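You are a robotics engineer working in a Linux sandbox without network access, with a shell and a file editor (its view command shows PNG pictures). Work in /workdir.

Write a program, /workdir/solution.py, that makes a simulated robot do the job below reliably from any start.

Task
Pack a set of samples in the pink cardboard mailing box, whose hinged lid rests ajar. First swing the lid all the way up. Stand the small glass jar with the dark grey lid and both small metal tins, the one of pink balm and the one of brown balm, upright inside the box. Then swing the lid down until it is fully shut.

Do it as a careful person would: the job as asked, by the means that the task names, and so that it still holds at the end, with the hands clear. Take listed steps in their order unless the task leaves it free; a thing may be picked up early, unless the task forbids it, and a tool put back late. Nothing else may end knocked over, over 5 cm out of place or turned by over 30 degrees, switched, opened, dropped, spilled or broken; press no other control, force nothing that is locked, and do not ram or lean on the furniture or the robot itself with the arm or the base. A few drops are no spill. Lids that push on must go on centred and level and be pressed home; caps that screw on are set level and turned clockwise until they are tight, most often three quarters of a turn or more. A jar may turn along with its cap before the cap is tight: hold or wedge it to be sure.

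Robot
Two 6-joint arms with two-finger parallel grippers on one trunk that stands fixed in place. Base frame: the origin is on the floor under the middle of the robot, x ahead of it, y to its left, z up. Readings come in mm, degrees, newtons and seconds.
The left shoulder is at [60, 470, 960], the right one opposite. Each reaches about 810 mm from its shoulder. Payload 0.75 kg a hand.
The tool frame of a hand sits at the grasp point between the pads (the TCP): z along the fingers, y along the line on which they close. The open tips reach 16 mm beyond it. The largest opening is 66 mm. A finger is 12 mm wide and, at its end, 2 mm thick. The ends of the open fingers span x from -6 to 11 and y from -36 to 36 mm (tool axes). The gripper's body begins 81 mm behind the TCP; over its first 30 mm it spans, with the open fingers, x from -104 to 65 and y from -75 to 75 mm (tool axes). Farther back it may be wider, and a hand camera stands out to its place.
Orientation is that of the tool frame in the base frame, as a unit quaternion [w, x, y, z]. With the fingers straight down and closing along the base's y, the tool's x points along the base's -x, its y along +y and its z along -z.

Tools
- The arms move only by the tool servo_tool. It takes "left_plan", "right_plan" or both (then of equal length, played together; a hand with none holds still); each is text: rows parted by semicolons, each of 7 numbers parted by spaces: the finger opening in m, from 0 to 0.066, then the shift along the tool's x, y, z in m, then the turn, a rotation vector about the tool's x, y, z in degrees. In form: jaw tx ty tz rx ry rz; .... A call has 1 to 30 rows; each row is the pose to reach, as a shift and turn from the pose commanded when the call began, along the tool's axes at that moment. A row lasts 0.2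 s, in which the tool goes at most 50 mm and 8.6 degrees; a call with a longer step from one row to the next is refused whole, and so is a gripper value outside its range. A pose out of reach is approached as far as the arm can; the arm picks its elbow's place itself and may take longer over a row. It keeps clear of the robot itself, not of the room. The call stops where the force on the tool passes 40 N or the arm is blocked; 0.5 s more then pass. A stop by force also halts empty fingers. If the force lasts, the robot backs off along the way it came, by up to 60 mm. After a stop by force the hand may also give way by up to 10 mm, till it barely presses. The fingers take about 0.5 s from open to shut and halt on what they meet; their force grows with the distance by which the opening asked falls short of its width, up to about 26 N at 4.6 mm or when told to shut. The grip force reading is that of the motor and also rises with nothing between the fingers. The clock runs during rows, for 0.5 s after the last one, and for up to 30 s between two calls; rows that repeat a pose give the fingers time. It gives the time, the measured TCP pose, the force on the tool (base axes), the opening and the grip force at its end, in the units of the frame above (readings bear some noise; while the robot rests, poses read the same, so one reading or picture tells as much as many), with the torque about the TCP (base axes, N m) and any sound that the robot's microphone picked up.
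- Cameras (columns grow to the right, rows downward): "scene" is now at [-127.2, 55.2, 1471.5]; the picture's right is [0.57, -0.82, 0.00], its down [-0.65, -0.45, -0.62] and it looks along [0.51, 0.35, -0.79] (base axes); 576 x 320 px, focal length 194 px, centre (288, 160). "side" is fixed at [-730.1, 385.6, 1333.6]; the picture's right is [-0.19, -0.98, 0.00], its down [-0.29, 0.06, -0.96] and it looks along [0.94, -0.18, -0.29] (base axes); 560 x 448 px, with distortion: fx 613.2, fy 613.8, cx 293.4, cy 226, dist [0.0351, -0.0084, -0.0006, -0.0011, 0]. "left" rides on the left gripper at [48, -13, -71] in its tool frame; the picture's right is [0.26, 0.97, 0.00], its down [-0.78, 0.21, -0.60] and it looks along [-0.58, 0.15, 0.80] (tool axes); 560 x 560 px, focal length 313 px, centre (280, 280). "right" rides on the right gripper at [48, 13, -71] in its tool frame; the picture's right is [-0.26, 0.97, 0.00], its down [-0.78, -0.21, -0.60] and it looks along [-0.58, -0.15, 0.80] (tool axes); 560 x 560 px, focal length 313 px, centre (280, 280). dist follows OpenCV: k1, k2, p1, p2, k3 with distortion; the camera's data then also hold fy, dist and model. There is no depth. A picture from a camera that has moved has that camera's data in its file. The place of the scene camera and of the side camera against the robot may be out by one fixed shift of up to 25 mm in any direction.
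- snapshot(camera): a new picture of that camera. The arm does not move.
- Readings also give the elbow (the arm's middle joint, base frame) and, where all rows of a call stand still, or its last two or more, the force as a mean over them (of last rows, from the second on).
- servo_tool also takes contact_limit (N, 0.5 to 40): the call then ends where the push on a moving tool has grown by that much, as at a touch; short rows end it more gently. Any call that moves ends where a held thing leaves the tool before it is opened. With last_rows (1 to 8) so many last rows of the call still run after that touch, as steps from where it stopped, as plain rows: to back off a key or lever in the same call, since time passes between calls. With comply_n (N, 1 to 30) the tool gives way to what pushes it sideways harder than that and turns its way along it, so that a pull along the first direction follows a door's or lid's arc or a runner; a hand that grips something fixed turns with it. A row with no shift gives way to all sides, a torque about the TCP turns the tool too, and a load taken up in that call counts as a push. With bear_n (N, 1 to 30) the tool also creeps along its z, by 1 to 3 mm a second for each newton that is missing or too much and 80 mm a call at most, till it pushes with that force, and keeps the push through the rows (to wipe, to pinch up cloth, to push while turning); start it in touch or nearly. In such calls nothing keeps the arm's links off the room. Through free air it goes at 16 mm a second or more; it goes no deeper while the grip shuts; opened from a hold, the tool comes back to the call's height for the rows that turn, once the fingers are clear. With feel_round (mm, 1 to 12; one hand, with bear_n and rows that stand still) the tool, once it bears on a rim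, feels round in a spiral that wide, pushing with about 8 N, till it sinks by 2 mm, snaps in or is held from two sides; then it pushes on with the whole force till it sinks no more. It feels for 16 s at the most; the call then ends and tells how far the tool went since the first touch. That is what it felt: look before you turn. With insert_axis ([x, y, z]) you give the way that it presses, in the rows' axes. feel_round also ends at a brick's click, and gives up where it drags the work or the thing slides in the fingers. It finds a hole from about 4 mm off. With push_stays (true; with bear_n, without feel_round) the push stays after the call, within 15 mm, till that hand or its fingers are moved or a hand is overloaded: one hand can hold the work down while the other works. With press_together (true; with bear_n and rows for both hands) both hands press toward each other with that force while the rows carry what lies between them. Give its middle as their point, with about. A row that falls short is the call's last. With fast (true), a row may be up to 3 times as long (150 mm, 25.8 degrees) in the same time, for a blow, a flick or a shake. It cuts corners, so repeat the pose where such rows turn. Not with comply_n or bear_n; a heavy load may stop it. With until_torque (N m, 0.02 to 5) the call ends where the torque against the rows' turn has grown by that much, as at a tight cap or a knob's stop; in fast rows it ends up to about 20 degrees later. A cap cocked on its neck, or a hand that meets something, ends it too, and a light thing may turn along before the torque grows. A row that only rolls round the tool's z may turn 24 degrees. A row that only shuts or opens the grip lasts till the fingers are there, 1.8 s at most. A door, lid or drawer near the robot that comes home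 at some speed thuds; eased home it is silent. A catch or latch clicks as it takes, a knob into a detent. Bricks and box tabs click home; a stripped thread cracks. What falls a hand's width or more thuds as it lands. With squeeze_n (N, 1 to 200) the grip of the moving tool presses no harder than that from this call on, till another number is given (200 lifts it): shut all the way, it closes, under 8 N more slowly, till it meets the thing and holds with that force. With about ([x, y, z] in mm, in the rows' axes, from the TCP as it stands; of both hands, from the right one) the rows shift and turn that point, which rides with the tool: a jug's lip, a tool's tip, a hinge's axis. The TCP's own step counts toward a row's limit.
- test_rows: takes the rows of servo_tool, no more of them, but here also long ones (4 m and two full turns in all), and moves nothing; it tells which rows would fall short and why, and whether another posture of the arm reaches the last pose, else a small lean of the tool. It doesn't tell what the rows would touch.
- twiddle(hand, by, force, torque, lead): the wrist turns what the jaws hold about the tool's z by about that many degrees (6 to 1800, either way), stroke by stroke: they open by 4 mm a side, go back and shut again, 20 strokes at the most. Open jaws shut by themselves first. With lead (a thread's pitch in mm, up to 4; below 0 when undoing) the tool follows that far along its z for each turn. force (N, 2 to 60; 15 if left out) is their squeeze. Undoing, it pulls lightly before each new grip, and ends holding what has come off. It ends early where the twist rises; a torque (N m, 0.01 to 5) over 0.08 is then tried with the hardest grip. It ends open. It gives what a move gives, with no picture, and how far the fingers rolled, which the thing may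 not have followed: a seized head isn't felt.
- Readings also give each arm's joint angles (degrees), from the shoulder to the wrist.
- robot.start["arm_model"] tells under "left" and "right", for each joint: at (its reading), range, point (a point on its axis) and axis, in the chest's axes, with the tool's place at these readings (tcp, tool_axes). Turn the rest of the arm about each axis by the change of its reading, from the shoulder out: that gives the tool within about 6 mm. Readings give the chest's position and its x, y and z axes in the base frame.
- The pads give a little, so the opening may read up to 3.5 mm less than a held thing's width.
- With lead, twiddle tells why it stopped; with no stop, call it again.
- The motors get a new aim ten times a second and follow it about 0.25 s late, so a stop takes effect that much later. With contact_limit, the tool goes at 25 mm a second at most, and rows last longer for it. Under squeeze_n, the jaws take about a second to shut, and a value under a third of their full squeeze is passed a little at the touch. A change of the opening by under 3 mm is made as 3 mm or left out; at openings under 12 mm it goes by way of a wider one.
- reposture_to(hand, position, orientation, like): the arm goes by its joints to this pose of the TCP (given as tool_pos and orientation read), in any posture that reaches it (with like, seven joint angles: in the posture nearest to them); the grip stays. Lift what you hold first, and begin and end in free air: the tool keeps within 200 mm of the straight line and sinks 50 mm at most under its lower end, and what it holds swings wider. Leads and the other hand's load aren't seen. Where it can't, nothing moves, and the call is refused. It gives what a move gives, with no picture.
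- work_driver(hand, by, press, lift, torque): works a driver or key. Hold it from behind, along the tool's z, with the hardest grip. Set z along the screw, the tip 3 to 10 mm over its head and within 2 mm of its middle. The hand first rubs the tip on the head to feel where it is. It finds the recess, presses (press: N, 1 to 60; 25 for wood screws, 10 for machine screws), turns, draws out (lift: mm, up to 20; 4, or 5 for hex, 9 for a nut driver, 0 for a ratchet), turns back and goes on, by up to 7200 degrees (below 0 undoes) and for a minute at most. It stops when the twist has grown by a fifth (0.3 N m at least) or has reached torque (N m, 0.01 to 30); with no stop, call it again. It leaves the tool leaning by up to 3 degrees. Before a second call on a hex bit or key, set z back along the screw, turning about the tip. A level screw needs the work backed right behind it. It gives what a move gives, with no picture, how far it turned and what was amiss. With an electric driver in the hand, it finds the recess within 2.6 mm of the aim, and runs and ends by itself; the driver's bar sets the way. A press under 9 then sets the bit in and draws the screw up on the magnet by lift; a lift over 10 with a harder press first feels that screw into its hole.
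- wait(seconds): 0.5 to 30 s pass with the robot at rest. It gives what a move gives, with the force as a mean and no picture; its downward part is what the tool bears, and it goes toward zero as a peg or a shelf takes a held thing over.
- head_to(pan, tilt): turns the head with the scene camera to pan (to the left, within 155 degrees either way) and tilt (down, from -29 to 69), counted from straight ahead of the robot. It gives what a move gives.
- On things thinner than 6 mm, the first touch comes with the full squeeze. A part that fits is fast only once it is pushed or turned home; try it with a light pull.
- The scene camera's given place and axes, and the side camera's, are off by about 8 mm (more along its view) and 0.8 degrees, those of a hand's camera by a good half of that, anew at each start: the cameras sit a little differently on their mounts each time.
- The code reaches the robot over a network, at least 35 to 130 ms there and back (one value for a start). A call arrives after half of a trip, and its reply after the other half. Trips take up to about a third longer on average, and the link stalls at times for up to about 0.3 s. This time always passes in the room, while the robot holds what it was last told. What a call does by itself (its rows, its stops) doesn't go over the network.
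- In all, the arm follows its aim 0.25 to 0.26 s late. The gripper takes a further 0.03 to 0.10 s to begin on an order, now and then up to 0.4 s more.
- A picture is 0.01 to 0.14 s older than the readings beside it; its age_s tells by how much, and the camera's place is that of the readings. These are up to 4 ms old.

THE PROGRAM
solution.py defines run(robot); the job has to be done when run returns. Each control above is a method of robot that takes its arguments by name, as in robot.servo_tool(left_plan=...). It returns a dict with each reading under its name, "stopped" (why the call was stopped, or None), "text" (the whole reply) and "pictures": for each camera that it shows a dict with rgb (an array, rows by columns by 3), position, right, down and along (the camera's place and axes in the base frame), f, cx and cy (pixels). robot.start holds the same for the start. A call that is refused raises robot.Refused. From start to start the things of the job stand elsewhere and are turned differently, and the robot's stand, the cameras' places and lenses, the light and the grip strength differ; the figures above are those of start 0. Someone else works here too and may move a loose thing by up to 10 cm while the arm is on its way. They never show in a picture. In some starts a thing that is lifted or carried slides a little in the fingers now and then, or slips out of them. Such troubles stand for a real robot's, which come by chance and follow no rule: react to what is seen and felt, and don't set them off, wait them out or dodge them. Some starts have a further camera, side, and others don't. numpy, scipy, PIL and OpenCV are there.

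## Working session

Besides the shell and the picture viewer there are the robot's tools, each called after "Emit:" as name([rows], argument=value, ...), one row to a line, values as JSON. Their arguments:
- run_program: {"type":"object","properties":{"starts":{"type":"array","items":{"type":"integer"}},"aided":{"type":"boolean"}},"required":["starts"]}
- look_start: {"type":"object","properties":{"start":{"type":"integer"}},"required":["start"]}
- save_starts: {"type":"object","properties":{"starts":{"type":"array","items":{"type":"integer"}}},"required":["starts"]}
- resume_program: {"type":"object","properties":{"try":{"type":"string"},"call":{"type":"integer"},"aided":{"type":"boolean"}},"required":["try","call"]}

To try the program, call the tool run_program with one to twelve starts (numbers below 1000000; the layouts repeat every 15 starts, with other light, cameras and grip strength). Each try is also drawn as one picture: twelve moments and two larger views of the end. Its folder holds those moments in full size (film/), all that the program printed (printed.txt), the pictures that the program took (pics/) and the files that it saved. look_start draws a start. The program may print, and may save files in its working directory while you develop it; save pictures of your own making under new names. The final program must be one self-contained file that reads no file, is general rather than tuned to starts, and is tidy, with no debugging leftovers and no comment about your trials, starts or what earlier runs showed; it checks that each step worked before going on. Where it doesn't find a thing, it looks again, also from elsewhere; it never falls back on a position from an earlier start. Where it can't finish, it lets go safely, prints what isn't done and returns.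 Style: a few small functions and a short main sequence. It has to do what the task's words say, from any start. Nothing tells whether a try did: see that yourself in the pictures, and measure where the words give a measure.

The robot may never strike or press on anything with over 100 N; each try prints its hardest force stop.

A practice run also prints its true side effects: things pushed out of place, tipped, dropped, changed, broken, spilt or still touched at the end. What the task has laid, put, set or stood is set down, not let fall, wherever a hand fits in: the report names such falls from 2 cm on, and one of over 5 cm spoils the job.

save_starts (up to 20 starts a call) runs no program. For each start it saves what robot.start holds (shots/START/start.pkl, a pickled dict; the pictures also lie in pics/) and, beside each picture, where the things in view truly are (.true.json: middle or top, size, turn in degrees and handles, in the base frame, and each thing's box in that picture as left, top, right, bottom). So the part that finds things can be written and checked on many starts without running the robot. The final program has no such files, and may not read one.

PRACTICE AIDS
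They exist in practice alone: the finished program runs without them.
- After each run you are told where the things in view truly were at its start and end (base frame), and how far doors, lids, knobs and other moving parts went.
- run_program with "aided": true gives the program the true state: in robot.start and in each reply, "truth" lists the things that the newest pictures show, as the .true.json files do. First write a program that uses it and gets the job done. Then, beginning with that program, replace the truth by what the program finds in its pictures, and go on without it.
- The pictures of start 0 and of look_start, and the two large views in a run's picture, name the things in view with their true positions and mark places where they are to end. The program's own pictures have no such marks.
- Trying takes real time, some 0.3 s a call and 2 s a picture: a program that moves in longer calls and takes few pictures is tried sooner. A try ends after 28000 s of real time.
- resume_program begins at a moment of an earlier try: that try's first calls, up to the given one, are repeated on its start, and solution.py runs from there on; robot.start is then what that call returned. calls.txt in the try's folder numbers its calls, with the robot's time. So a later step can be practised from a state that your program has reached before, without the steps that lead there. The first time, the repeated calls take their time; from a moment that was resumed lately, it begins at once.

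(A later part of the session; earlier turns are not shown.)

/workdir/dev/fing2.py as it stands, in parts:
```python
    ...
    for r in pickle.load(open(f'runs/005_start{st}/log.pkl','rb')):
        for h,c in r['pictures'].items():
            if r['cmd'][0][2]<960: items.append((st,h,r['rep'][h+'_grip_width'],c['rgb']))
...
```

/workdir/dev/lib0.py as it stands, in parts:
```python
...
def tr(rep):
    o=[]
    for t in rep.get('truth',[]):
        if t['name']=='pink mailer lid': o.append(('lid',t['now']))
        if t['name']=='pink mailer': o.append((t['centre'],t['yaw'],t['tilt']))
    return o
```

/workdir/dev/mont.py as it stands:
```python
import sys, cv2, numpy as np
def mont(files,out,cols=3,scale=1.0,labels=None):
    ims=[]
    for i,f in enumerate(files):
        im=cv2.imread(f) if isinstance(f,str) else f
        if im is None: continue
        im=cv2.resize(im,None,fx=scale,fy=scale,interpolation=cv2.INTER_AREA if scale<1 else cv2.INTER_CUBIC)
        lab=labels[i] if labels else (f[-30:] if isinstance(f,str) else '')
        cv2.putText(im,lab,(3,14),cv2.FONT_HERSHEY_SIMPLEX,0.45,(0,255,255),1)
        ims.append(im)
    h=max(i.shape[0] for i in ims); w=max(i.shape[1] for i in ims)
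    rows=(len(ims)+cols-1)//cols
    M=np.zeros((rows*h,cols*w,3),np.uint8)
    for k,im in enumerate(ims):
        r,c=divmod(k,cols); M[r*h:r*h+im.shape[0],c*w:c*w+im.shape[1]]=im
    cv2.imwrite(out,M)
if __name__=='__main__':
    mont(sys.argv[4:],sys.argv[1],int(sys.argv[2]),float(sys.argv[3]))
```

View /workdir/dev/m1.png

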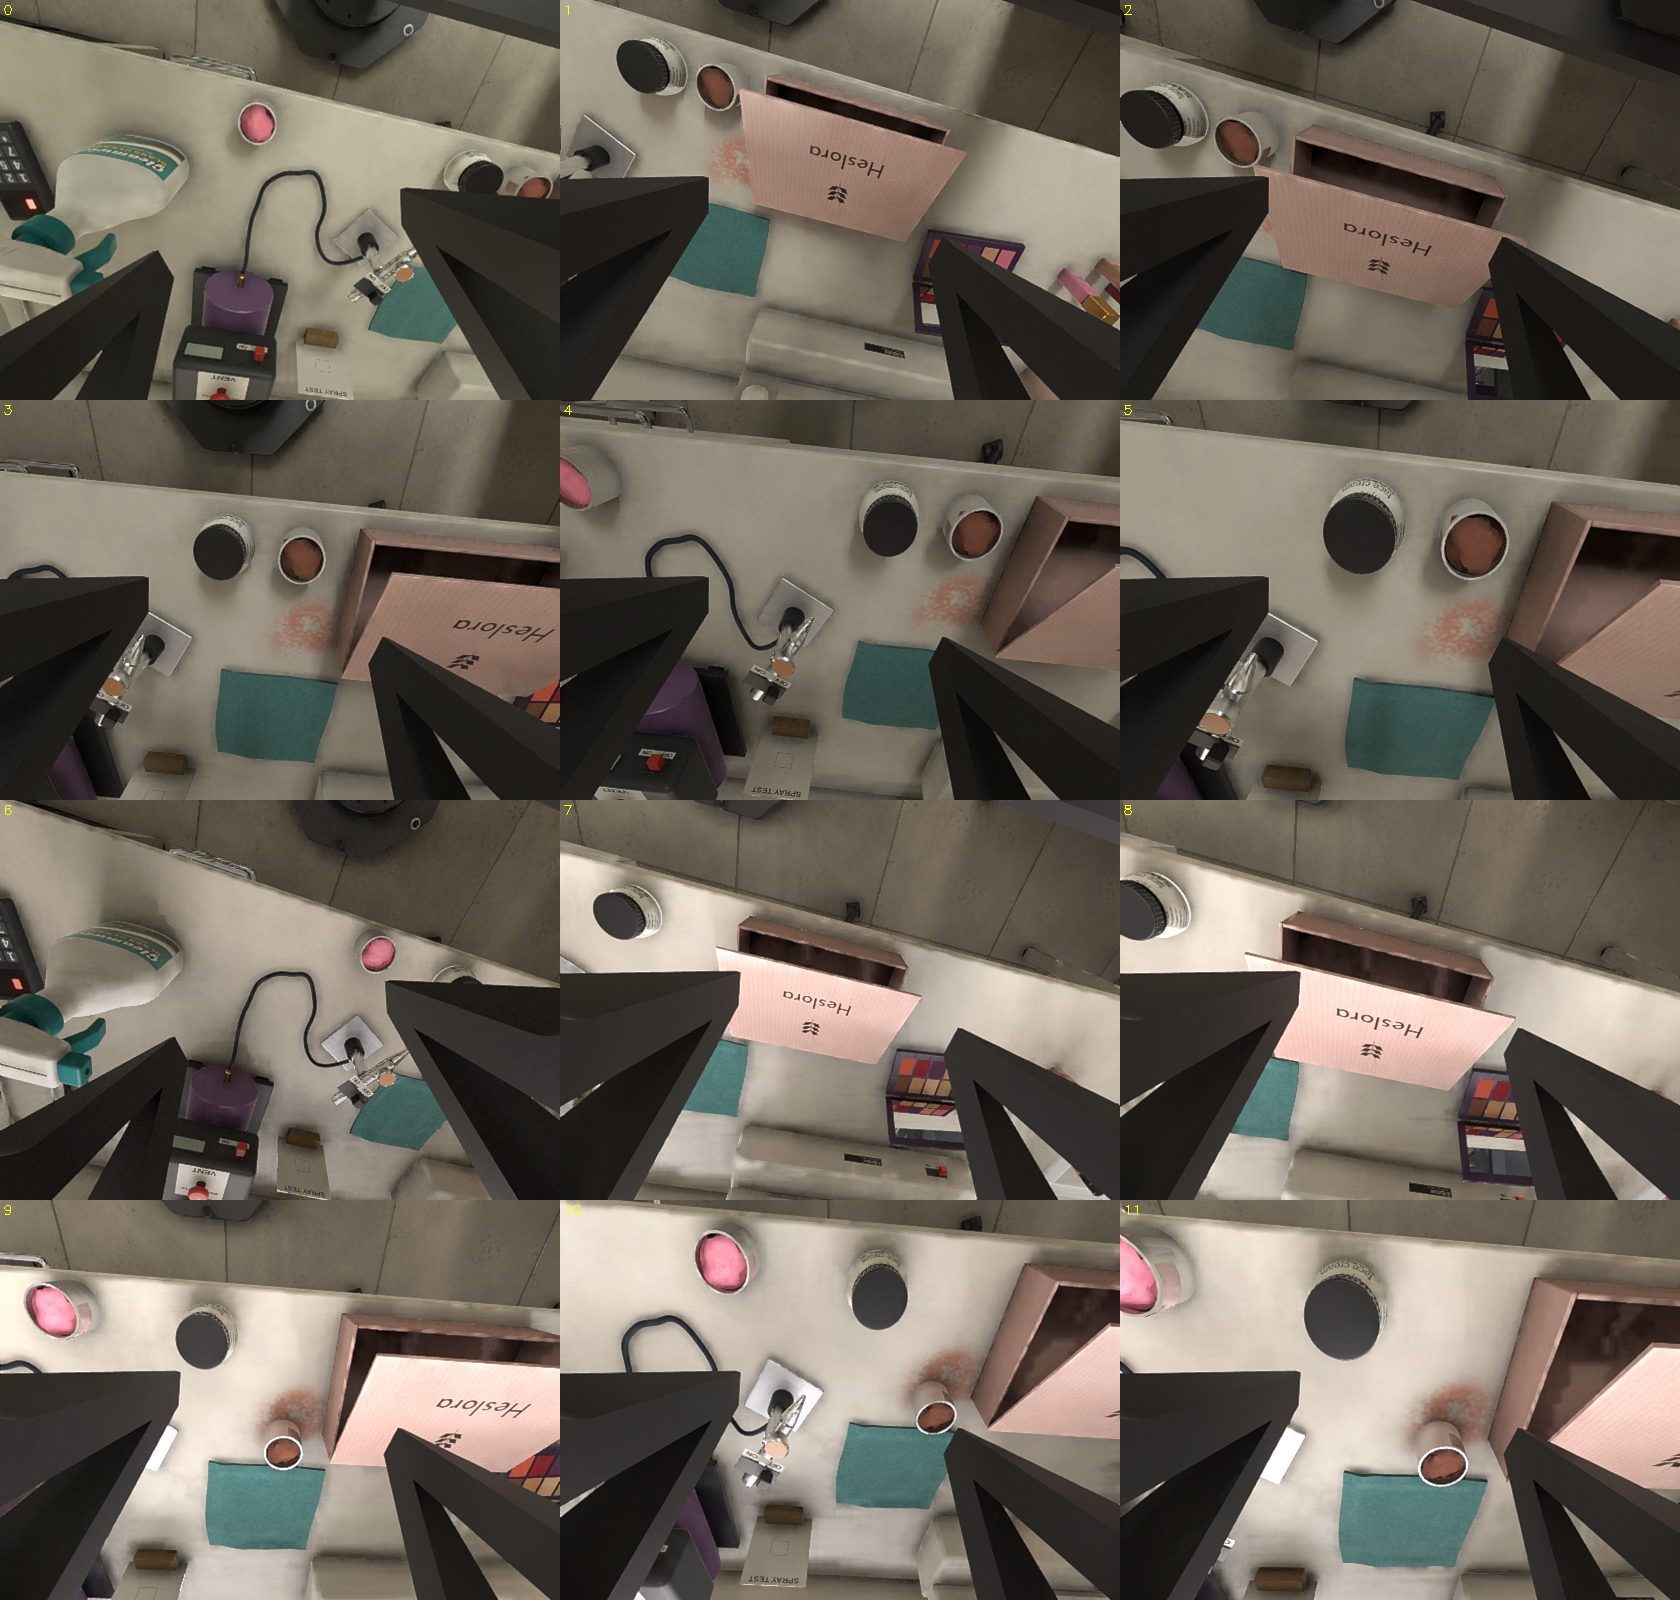

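```bash
cd /workdir; mkdir -p src; cat > src/a_vision.py <<'E'
import copy
import math
from dataclasses import dataclass, replace

import cv2
import numpy as np
from scipy.spatial.transform import Rotation

# Lengths are in mm and angles in degrees, in the base frame unless said otherwise.
UP = np.array([0.0, 0.0, 1.0])
TABLE_Z = 750.0
BOX_SIZE = np.array([130.0, 190.0, 60.0])       # front to hinge, along the hinge, height
LID_SIZE = np.array([142.0, 190.0, 3.0])
HINGE = np.array([65.0, 0.0, 62.0])             # from the middle of the box's underside
WALL = 3.0
LID_OPEN = 130.0


def turn(*vector):
    """Rotation matrix of a rotation vector."""
    return Rotation.from_rotvec(vector, degrees=True).as_matrix()


def unit(v):
    return v / (np.linalg.norm(v, axis=-1, keepdims=True) + 1e-9)


def circle(radius, count):
    a = np.arange(count) * 2 * np.pi / count
    return radius * np.stack([np.cos(a), np.sin(a), 0 * a], 1)


def along(a, b, count):
    """Points spread between a and b, and the direction of the line at each."""
    share = (np.arange(count)[:, None] + 0.5) / count
    return a + share * (b - a), np.tile(unit(b - a), (count, 1))


# ---------------------------------------------------------------- pictures

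def sample(image, uv, outside=0.0):
    flat = uv.reshape(-1, uv.shape[-2], 2).astype(np.float32)
    values = cv2.remap(image, flat[..., 0], flat[..., 1], cv2.INTER_LINEAR,
                       borderMode=cv2.BORDER_CONSTANT, borderValue=(outside,) * 3)
    return values.reshape(uv.shape[:-1] + image.shape[2:])


class View:
    """A hand picture, with the camera's place and maps of what the picture shows."""

    def __init__(self, picture, tcp, axes, mount, opening):
        self.f, self.centre = picture["f"], np.array([picture["cx"], picture["cy"]]) - 0.5
        self.tcp, self.axes, self.mount, self.opening = tcp, axes, mount, opening
        log = np.log(cv2.GaussianBlur(picture["rgb"].astype(np.float32), (0, 0), 0.8) + 12)
        self.light = log[..., 1].copy()
        red, yellow = log[..., 0] - log[..., 1], log[..., 1] - log[..., 2]
        pale = (self.light > np.median(self.light)) & (np.abs(red) < 0.13)
        self.red = red - (np.median(red[pale]) if pale.mean() > 0.05 else 0.03)
        self.yellow = yellow - (np.median(yellow[pale]) if pale.mean() > 0.05 else 0.08)
        self.pink = np.clip(self.red - 0.5 * np.maximum(self.yellow, 0), -0.03, 0.3)
        self.clear = np.ones_like(self.light)
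        self.clear[:3], self.clear[-3:], self.clear[:, :3], self.clear[:, -3:] = 0, 0, 0, 0

    @property
    def eye(self):
        return self.tcp + self.axes @ self.mount[0]

    def project(self, points):
        q = (points - self.eye) @ (self.axes @ self.mount[1])
        return np.clip(self.centre + self.f * q[..., :2] / np.maximum(q[..., 2:], 1e-3), -3e4, 3e4)

    def rays(self, uv):
        return np.insert((uv - self.centre) / self.f, 2, 1, axis=-1) @ (self.axes @ self.mount[1]).T

    def outline(self, points, tangents):
        """Pixels of points on a curve, and the curve's normals there."""
        uv = self.project(points)
        t = unit(self.project(points + 0.1 * tangents) - uv)
        return uv, np.stack([t[:, 1], -t[:, 0]], 1)

    def changed(self, **parts):
        other = copy.copy(self)
        vars(other).update(parts)
        return other

    def hide(self, points):
        """Leaves out the part of the picture that a convex body covers."""
        hull = cv2.convexHull(np.round(self.project(points)).astype(np.int32))
        cv2.fillConvexPoly(self.clear, hull, 0)
        cv2.polylines(self.clear, [hull], True, 0, 11)


def edge_offsets(view, image, uv, normals, reach, least):
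    """How far along each normal the image rises most steeply, and whether it does so at all."""
    steps = np.arange(-reach - 1.5, reach + 2, 0.5)
    line = uv[:, None] + steps[:, None] * normals[:, None]
    aside = normals[:, None, ::-1] * [1.2, -1.2]
    profile = sum(sample(image, line + k * aside) for k in (-1, 0, 1)) / 3
    rise = (profile[:, 4:] - profile[:, :-4]) * (sample(view.clear, line)[:, 2:-2] > 0.99)
    steps, rows = steps[2:-2], np.arange(len(uv))
    best = (rise * (1 - 0.5 * (steps / reach) ** 2))[:, 1:-1].argmax(1) + 1
    before, peak, after = rise[rows, best - 1], rise[rows, best], rise[rows, best + 1]
    shift = np.clip((before - after) / np.minimum(before - 2 * peak + after, -1e-6), -2, 2) / 4
    return steps[best] + shift, peak > least


def fit_edges(view, image, model, guess, spread, reaches, least):
    """Bends model(x) -> (pixels, normals, shown) onto the image's edges, x staying near guess.

    Returns x, the share of the shown points that lie on an edge, and how many are shown."""
    guess, stiffness = np.array(guess, float), np.array(spread, float) ** -2
    x = guess.copy()
    for reach in reaches:
        uv, normals, shown = model(x)
        shown = shown & (sample(view.clear, uv) > 0.99)
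        offset, found = edge_offsets(view, image, uv, normals, reach, least)
        slope = np.stack([((model(x + d)[0] - uv) * normals).sum(1) / 0.02
                          for d in 0.02 * np.eye(len(x))], 1)
        step = np.zeros(len(x))
        for scale in (reach, reach / 2, reach / 3, reach / 3):
            weight = 0.4 * (shown & found) / (1 + ((offset - slope @ step) / scale) ** 2) ** 2
            step = np.linalg.solve((slope.T * weight) @ slope + np.diag(stiffness),
                                   slope.T @ (weight * offset) + stiffness * (guess - x))
        x += step
    on_edge = shown & found & (np.abs(offset - slope @ step) < 1.5)
    return x, on_edge.sum() / max(shown.sum(), 1), int(shown.sum())


# ---------------------------------------------------------------- the fingers in the picture

def finger_corners(side, opening):
    """The finger's outline as its camera sees it, from root to tip to root (tool frame)."""
    corners = np.array([[18.2, 19.5, -25.6], [10.1, 2.2, 14.4], [10.1, -0.05, 14.4],
                        [0.5, -0.15, 14.2], [-23.3, 6.5, -50.8]])
    return (corners + [0, opening / 2, 0]) * [1, side, 1]


def hide_fingers(view):
    for side in (-1, 1):
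        corners = finger_corners(side, view.opening)
        roots = corners[[1, 3]] + 1.6 * (corners[[0, 4]] - corners[[1, 3]])
        view.hide(np.vstack([corners, roots]) @ view.axes.T + view.tcp)


def fit_mount(view):
    """Where the camera truly sits on the hand, from the outline of the open fingers."""
    lines = []
    for side in (-1, 1):
        c = finger_corners(side, view.opening)
        lines += [along(*c[[i, i + 1][::-side]], n) for i, n in ((0, 24), (2, 8), (3, 24))]
    points, tangents = (np.vstack(part) for part in zip(*lines))
    on_hand = view.changed(tcp=np.zeros(3), axes=np.eye(3))

    def mount(x):
        return view.mount[0] + x[:3], view.mount[1] @ turn(*x[3:])

    def model(x):
        return *on_hand.changed(mount=mount(x)).outline(points, tangents), True

    def contrast(shift):
        uv, normals, _ = model(np.r_[shift, 0, 0, 0])
        inner, outer = sample(view.light, np.stack([uv - 4 * normals, uv + 4 * normals]), 4.0)
        return np.clip(outer - inner, 0, 0.6).mean()

    shifts = np.mgrid[-12:13:2, -12:13:2, -15:16:3].reshape(3, -1).T
    guess = np.r_[max(shifts, key=contrast), 0, 0, 0]
    x, quality, _ = fit_edges(view, view.light, model, guess, [4, 4, 4, 0.3, 0.3, 0.3],
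                              (10, 6, 4, 3), 0.1)
    return mount(x), quality


# ---------------------------------------------------------------- the box

@dataclass
class Box:
    foot: np.ndarray        # middle of the underside
    yaw: float              # direction from the front wall to the hinge
    lid: float              # 0 is shut

    def point(self, local):
        return self.foot + np.asarray(local) @ turn(0, 0, self.yaw).T

    def local(self, point):
        return (point - self.foot) @ turn(0, 0, self.yaw)

    def on_arc(self, angle, radius, sideways=0.0):
        return self.point(HINGE + turn(0, angle, 0) @ [-radius, sideways, 0])

    def blocks(self):
        """The body and the lid, each as middle, axes and half size."""
        axes = turn(0, 0, self.yaw)
        return [(self.foot + UP * BOX_SIZE[2] / 2, axes, BOX_SIZE / 2),
                (self.on_arc(self.lid, LID_SIZE[0] / 2), axes @ turn(0, self.lid, 0), LID_SIZE / 2)]

    def edges(self):
        """Points along all edges of body and lid, and the edges' directions."""
        parts = [(middle + (BLOCK_EDGES[0] * half) @ axes.T, BLOCK_EDGES[1] @ axes.T)
                 for middle, axes, half in self.blocks()]
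        keep = np.r_[BLOCK_EDGES[1][:, 2] >= 0, BLOCK_EDGES[1][:, 2] == 0]
        return [np.vstack(part)[keep] for part in zip(*parts)]

    def hit_by(self, eye, rays):
        hit = False
        for middle, axes, half in self.blocks():
            start, way = (eye - middle) @ axes, rays @ axes + 1e-9
            a, b = (-half - start) / way, (half - start) / way
            hit = hit | (np.maximum(np.minimum(a, b).max(-1), 0) < np.maximum(a, b).min(-1))
        return hit

    def outline(self, view):
        """Pixels of the edges, normals into the box, and which of them are on its silhouette."""
        uv, normals = view.outline(*self.edges())
        ahead, behind = (self.hit_by(view.eye, view.rays(uv + s * normals)) for s in (0.5, -0.5))
        return uv, normals * np.where(ahead, 1, -1)[:, None], ahead != behind


BLOCK_EDGES = [np.vstack(part) for part in zip(*(
    along(np.roll([-1.0, a, b], axis), np.roll([1.0, a, b], axis), (20, 28, 8)[axis])
    for axis in range(3) for a in (-1, 1) for b in (-1, 1)))]


def search_box(view, guess, span, yaws, lids):
    """The place near guess where the box's silhouette has most pink inside and least outside."""
    pink = cv2.GaussianBlur(np.clip(view.pink / 0.08 - 0.4, 0, 1), (0, 0), 2)
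    step = max(span / 12, 4)
    ticks = np.arange(-span, span + 1, step)
    shifts = np.stack(np.meshgrid(ticks, ticks, [0]), -1).reshape(-1, 1, 3)
    best, best_score = guess, -1
    for box in (replace(guess, yaw=yaw, lid=lid) for yaw in yaws for lid in lids):
        _, normals, shown = box.outline(view)
        uv = view.project(box.edges()[0][shown][::2] + shifts)
        across = normals[shown][::2] * 0.9 * step * view.f / np.linalg.norm(view.eye - box.foot)
        seen = sample(view.clear, uv + across) * sample(view.clear, uv - across)
        score = (seen * (sample(pink, uv + across) - sample(pink, uv - across))).mean(1)
        if score.max() > best_score:
            best, best_score = replace(box, foot=box.foot + shifts[score.argmax(), 0]), score.max()
    return best


def fit_box(view, guess, lid_spread=10.0, tilt_spread=2.5):
    """The box and the hand's true tilt that fit the picture, how well, and on how many points."""
    def unpack(x):
        return Box(x[:3], x[3], x[4]), turn(x[5], x[6], 0)

    def model(x):
        box, tilt = unpack(x)
        return box.outline(view.changed(axes=tilt @ view.axes))

    x, quality, count = fit_edges(view, view.pink, model, [*guess.foot, guess.yaw, guess.lid, 0, 0],
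                                  [30, 30, 10, 8, lid_spread, tilt_spread, tilt_spread],
                                  (20, 14, 10, 7, 5, 4, 3), 0.025)
    return *unpack(x), quality, count
E
cat > dev/data.py <<'E'
import pickle,sys,cv2,os,glob,numpy as np
sys.path[:0]=['dev','src']
from mont import mont
np.set_printoptions(suppress=True,linewidth=200,precision=1)
from scipy.spatial.transform import Rotation
def quat_R(q): return Rotation.from_quat([q[1],q[2],q[3],q[0]]).as_matrix()
NOM={'left':(np.array([47.96,-12.64,-70.5]),Rotation.from_matrix([[.2558,-.7761,-.5764],[.9667,.2054,.1524],[0,-.5962,.8028]]).as_matrix()),
     'right':(np.array([48.05,12.72,-70.37]),Rotation.from_matrix([[-.2567,-.7758,-.5764],[.9665,-.206,-.1531],[0,-.5964,.8027]]).as_matrix())}
def tool_of(pic,h):
    C=np.stack([pic['right'],pic['down'],pic['along']],1); R=Rotation.from_matrix(C@NOM[h][1].T).as_matrix(); return pic['position']-R@NOM[h][0],R
def draw(im,uv,col=(0,255,0)):
    for u in uv:
        if (abs(u)<2000).all(): cv2.circle(im,tuple(np.round(u*8).astype(int)),8,col,-1,cv2.LINE_AA,3)
E
cat > dev/t_box.py <<'E'
from data import *
import a_vision as V, time
from a_vision import *
ims=[]; fits=[]
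for run in ('002_start1','005_start3','005_start5','004_start1'):
    L=pickle.load(open(f'runs/{run}/log.pkl','rb')); mount=None
    for i,r in enumerate(L):
        if 'left' not in r['pictures']: continue
        pic=r['pictures']['left']; p,R=tool_of(pic,'left'); w=r['rep']['left_grip_width'] if 'rep' in r else 66
        T={t['name']:t for t in r['truth']}
        if 'pink mailer' not in T or 'pink mailer lid' not in T or p[1]<200 or p[2]<950: continue
        if mount is None:
            t=time.time(); mount,q=fit_mount(View(pic,p,R,NOM['left'],w)); print('mount',mount[0]-NOM['left'][0],q,time.time()-t)
        v=View(pic,p,R,mount,w); hide_fingers(v)
        true=Box(np.array(T['pink mailer']['centre'])-[0,0,30],0,T['pink mailer lid']['now'])
        t=time.time(); g=search_box(v,replace(true,foot=true.foot+[30,-40,0]),100,range(-30,31,10),[true.lid]); g=search_box(v,g,24,g.yaw+np.arange(-6,7,3),[g.lid])
        b,tilt,q,n=fit_box(v,g)
        print(run,i,p,'coarse',g.foot-true.foot,g.yaw,'fine',b.foot-true.foot,'yaw %.1f lid %.1f/%.1f'%(b.yaw,b.lid,true.lid),'tilt',Rotation.from_matrix(tilt).as_rotvec(degrees=True)[:2],'q %.2f'%q,n,'%.1fs'%(time.time()-t))
        im=pic['rgb'][...,::-1].copy(); im[v.clear==0]//=2; uv,_,sh=b.outline(v.changed(axes=tilt@R)); draw(im,uv[sh]); ims.append(im[:420]); fits.append((v,b,tilt,true))
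mont(ims[::2]+ims[-1:],'dev/m1.png',3,1)
pickle.dump(fits,open('dev/fits.pkl','wb'))
E
cd /workdir && PYTHONPATH=dev python3 dev/t_box.py
```

```text
Traceback (most recent call last):
  File "/workdir/dev/t_box.py", line 1, in <module>
    from data import *
  File "/workdir/dev/data.py", line 1, in <module>
    import pickle,sys,cv2,os,glob,numpy as np
ModuleNotFoundError: No module named 'cv2'
```

View /workdir/dev/m1.png

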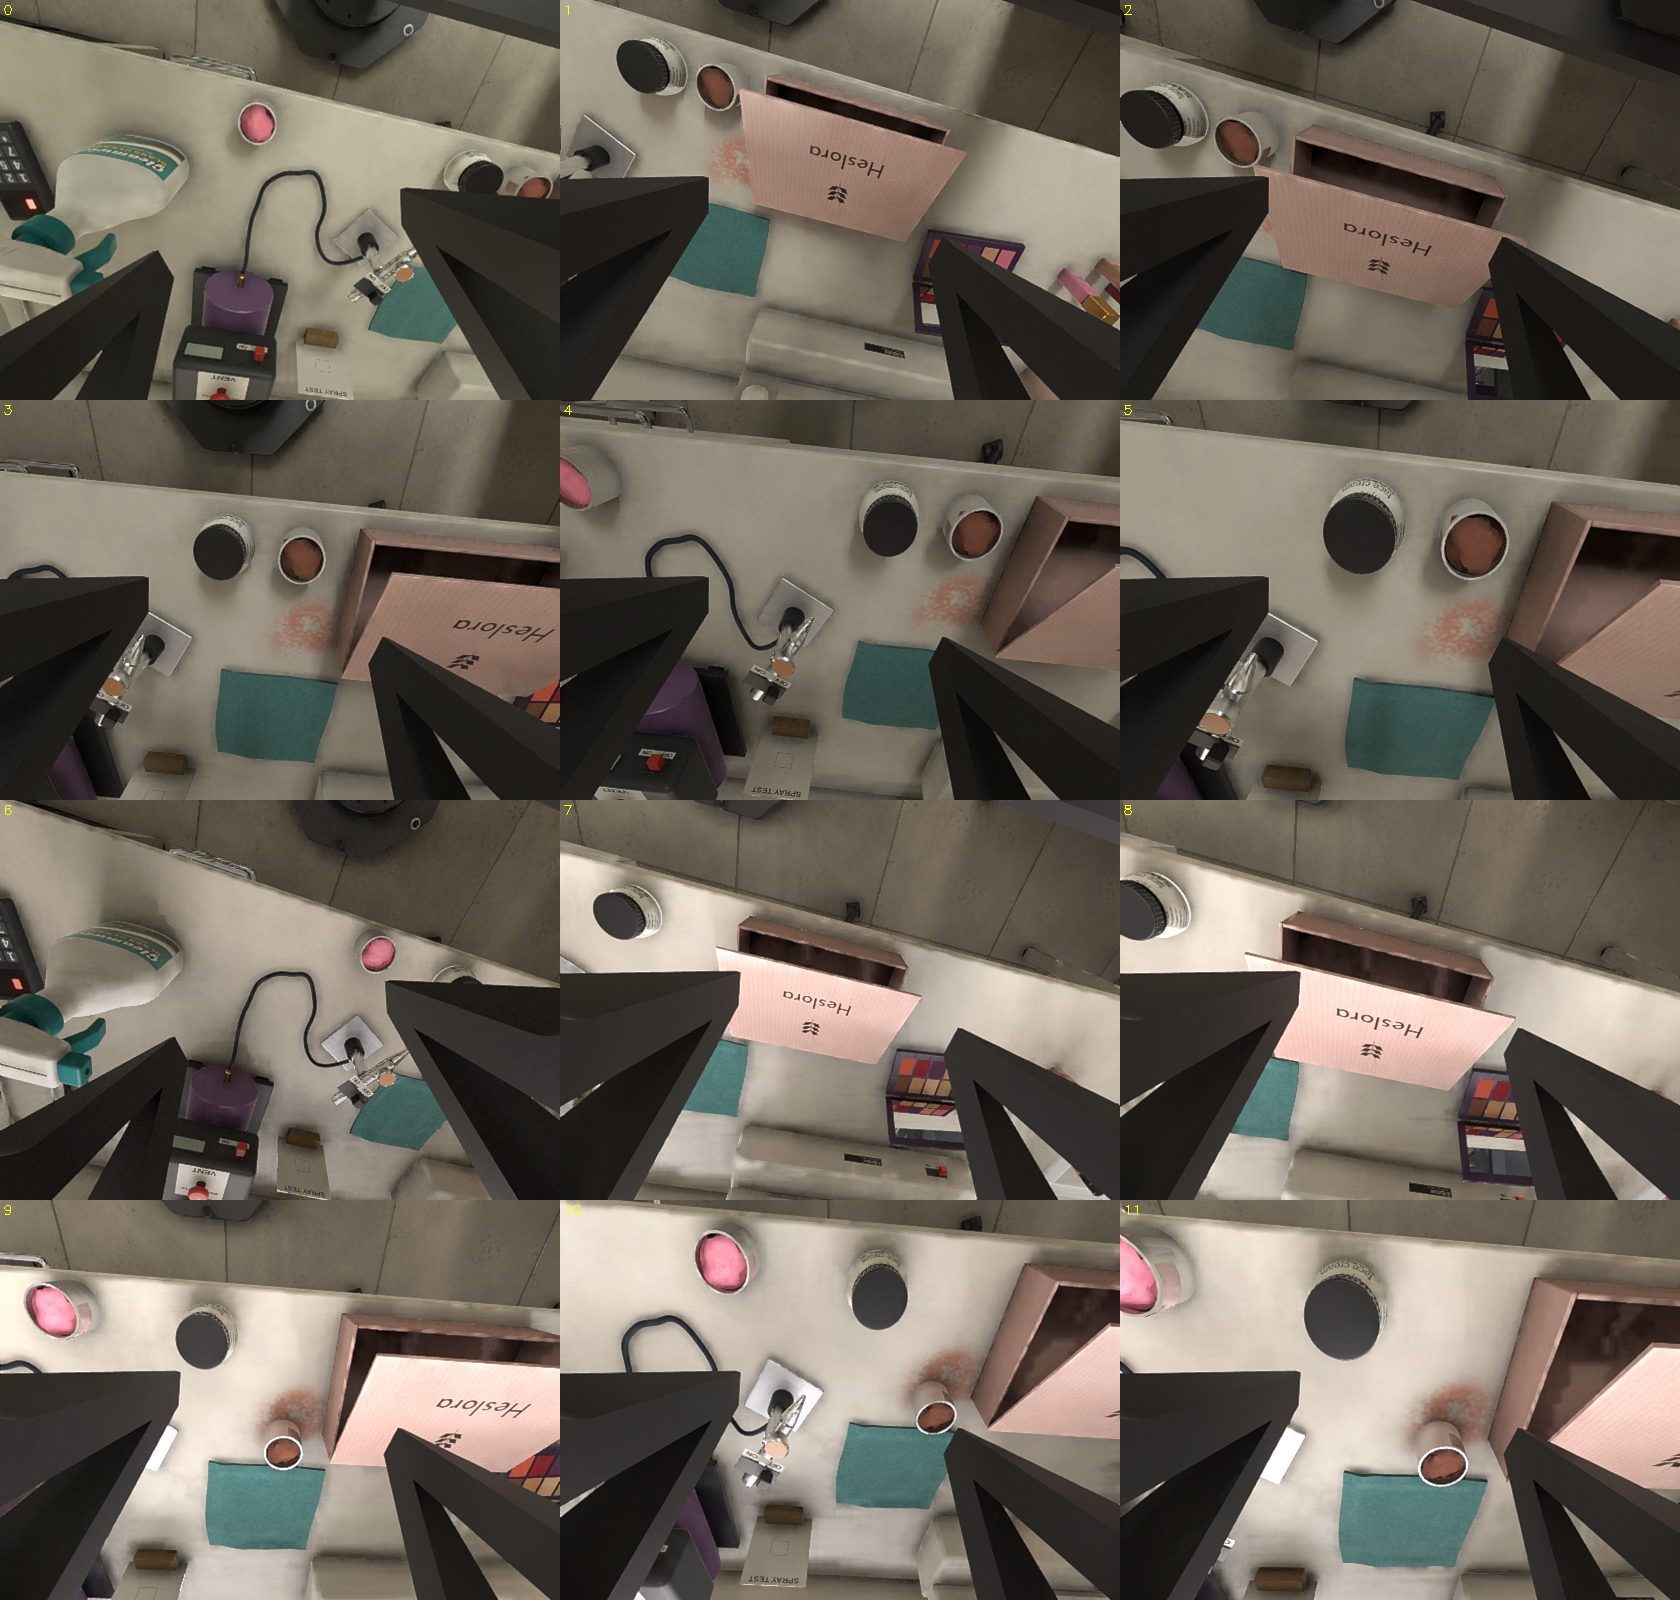

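```bash
cd /workdir && python3 dev/t_box.py
```

```text
mount [ 1.4  2.5 -2.6] 0.7272727272727273 0.13100075721740723
002_start1 0 [ 386.9  331.7 1079.8] coarse [ 0.7 18.3  0. ] 0 fine [-2.3  3.5  7.4] yaw 0.6 lid 29.4/29.3 tilt [-2.6  0.2] q 0.93 124 0.1s
002_start1 1 [391.4 330.  985.3] coarse [ 0.7 14.   0. ] 0 fine [-0.6  1.6  6.3] yaw -0.0 lid 29.0/29.3 tilt [-2.8 -0.2] q 0.94 105 0.1s
002_start1 2 [333.  330.1 978.3] coarse [ 5. 14.  0.] -3 fine [-4.4  3.2  3.7] yaw -0.6 lid 30.8/29.3 tilt [-2.8  1.4] q 0.97 95 0.1s
002_start1 3 [387.7 233.6 999.2] coarse [ 5. 10.  0.] 0 fine [2.2 4.4 7.8] yaw -0.2 lid 33.6/29.3 tilt [-2.3  0.3] q 0.78 106 0.1s
mount [-3.2  5.8  4.5] 0.86 0.12807035446166992
005_start3 4 [ 297.7  332.8 1096.6] coarse [ 1.  30.7  0. ] 0 fine [-24.3   9.1 -16.4] yaw 1.0 lid 37.4/29.3 tilt [-3.9  5.7] q 0.85 124 0.1s
005_start3 5 [ 261.   332.3 1016. ] coarse [ 5.  22.7  0. ] 0 fine [4.8 9.2 1.7] yaw 0.0 lid 28.9/29.3 tilt [-3.8 -0.1] q 0.98 108 0.1s
005_start3 6 [ 260.   331.4 1016. ] coarse [ 5.  22.7  0. ] 0 fine [3.9 9.  1.3] yaw 0.2 lid 29.1/29.3 tilt [-3.9  0.2] q 0.94 114 0.1s
005_start3 7 [ 260.   330.6 1015.9] coarse [ 5.  22.7  0. ] 0 fine [3.7 8.7 1.4] yaw 0.0 lid 29.0/29.3 tilt [-3.8  0.1] q 0.97 109 0.1s
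005_start3 8 [ 278.4  255.2 1014.7] coarse [ 9.3 18.7  0. ] 0 fine [6.2 6.7 2.9] yaw 0.1 lid 28.6/29.3 tilt [-3.8  0.4] q 0.89 121 0.1s
mount [-3.9 -1.1 -1.6] 0.9541284403669725 0.12350106239318848
005_start5 4 [ 297.2  332.2 1096.5] coarse [5.  1.7 0. ] 0 fine [5.  3.6 3. ] yaw 0.8 lid 27.8/29.3 tilt [ 0.3 -0.1] q 0.91 109 0.1s
005_start5 5 [ 308.7  330.7 1020.7] coarse [5.  1.7 0. ] 3 fine [1.8 1.5 2.6] yaw 0.9 lid 28.5/29.3 tilt [-0.   0.2] q 0.96 109 0.1s
005_start5 6 [ 309.1  330.4 1018.4] coarse [5.  1.7 0. ] 0 fine [-0.4  1.4  1.7] yaw 0.9 lid 29.3/29.3 tilt [0.  0.8] q 0.85 105 0.1s
005_start5 7 [ 308.7  330.5 1017.7] coarse [1.  1.7 0. ] 0 fine [1.5 1.  2.3] yaw 0.9 lid 28.6/29.3 tilt [-0.2  0.3] q 0.93 108 0.1s
005_start5 8 [ 327.8  252.  1015.3] coarse [0.7 1.7 0. ] 0 fine [-2.   5.6  4.3] yaw 0.5 lid 29.3/29.3 tilt [1.8 0.7] q 0.81 140 0.1s
mount [ 0.8  2.1 -0.9] 0.7522935779816514 0.1270914077758789
004_start1 1 [ 393.2  330.4 1011.7] coarse [ 1. 14.  0.] 0 fine [0.3 3.  5.3] yaw 0.2 lid 129.3/130.0 tilt [-2.4 -0.2] q 0.83 196 0.1s
004_start1 21 [597.2 350.2 985.6] coarse [1.  9.7 0. ] 0 fine [3.3 8.4 0.2] yaw 0.3 lid 129.0/130.0 tilt [0.  0.1] q 0.95 44 0.1s
004_start1 28 [ 392.2  332.9 1014.2] coarse [ 0.7 14.   0. ] 0 fine [-4.9  3.8  7.1] yaw 0.4 lid -0.7/-0.0 tilt [-2.1  0.8] q 0.88 115 0.1s
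```

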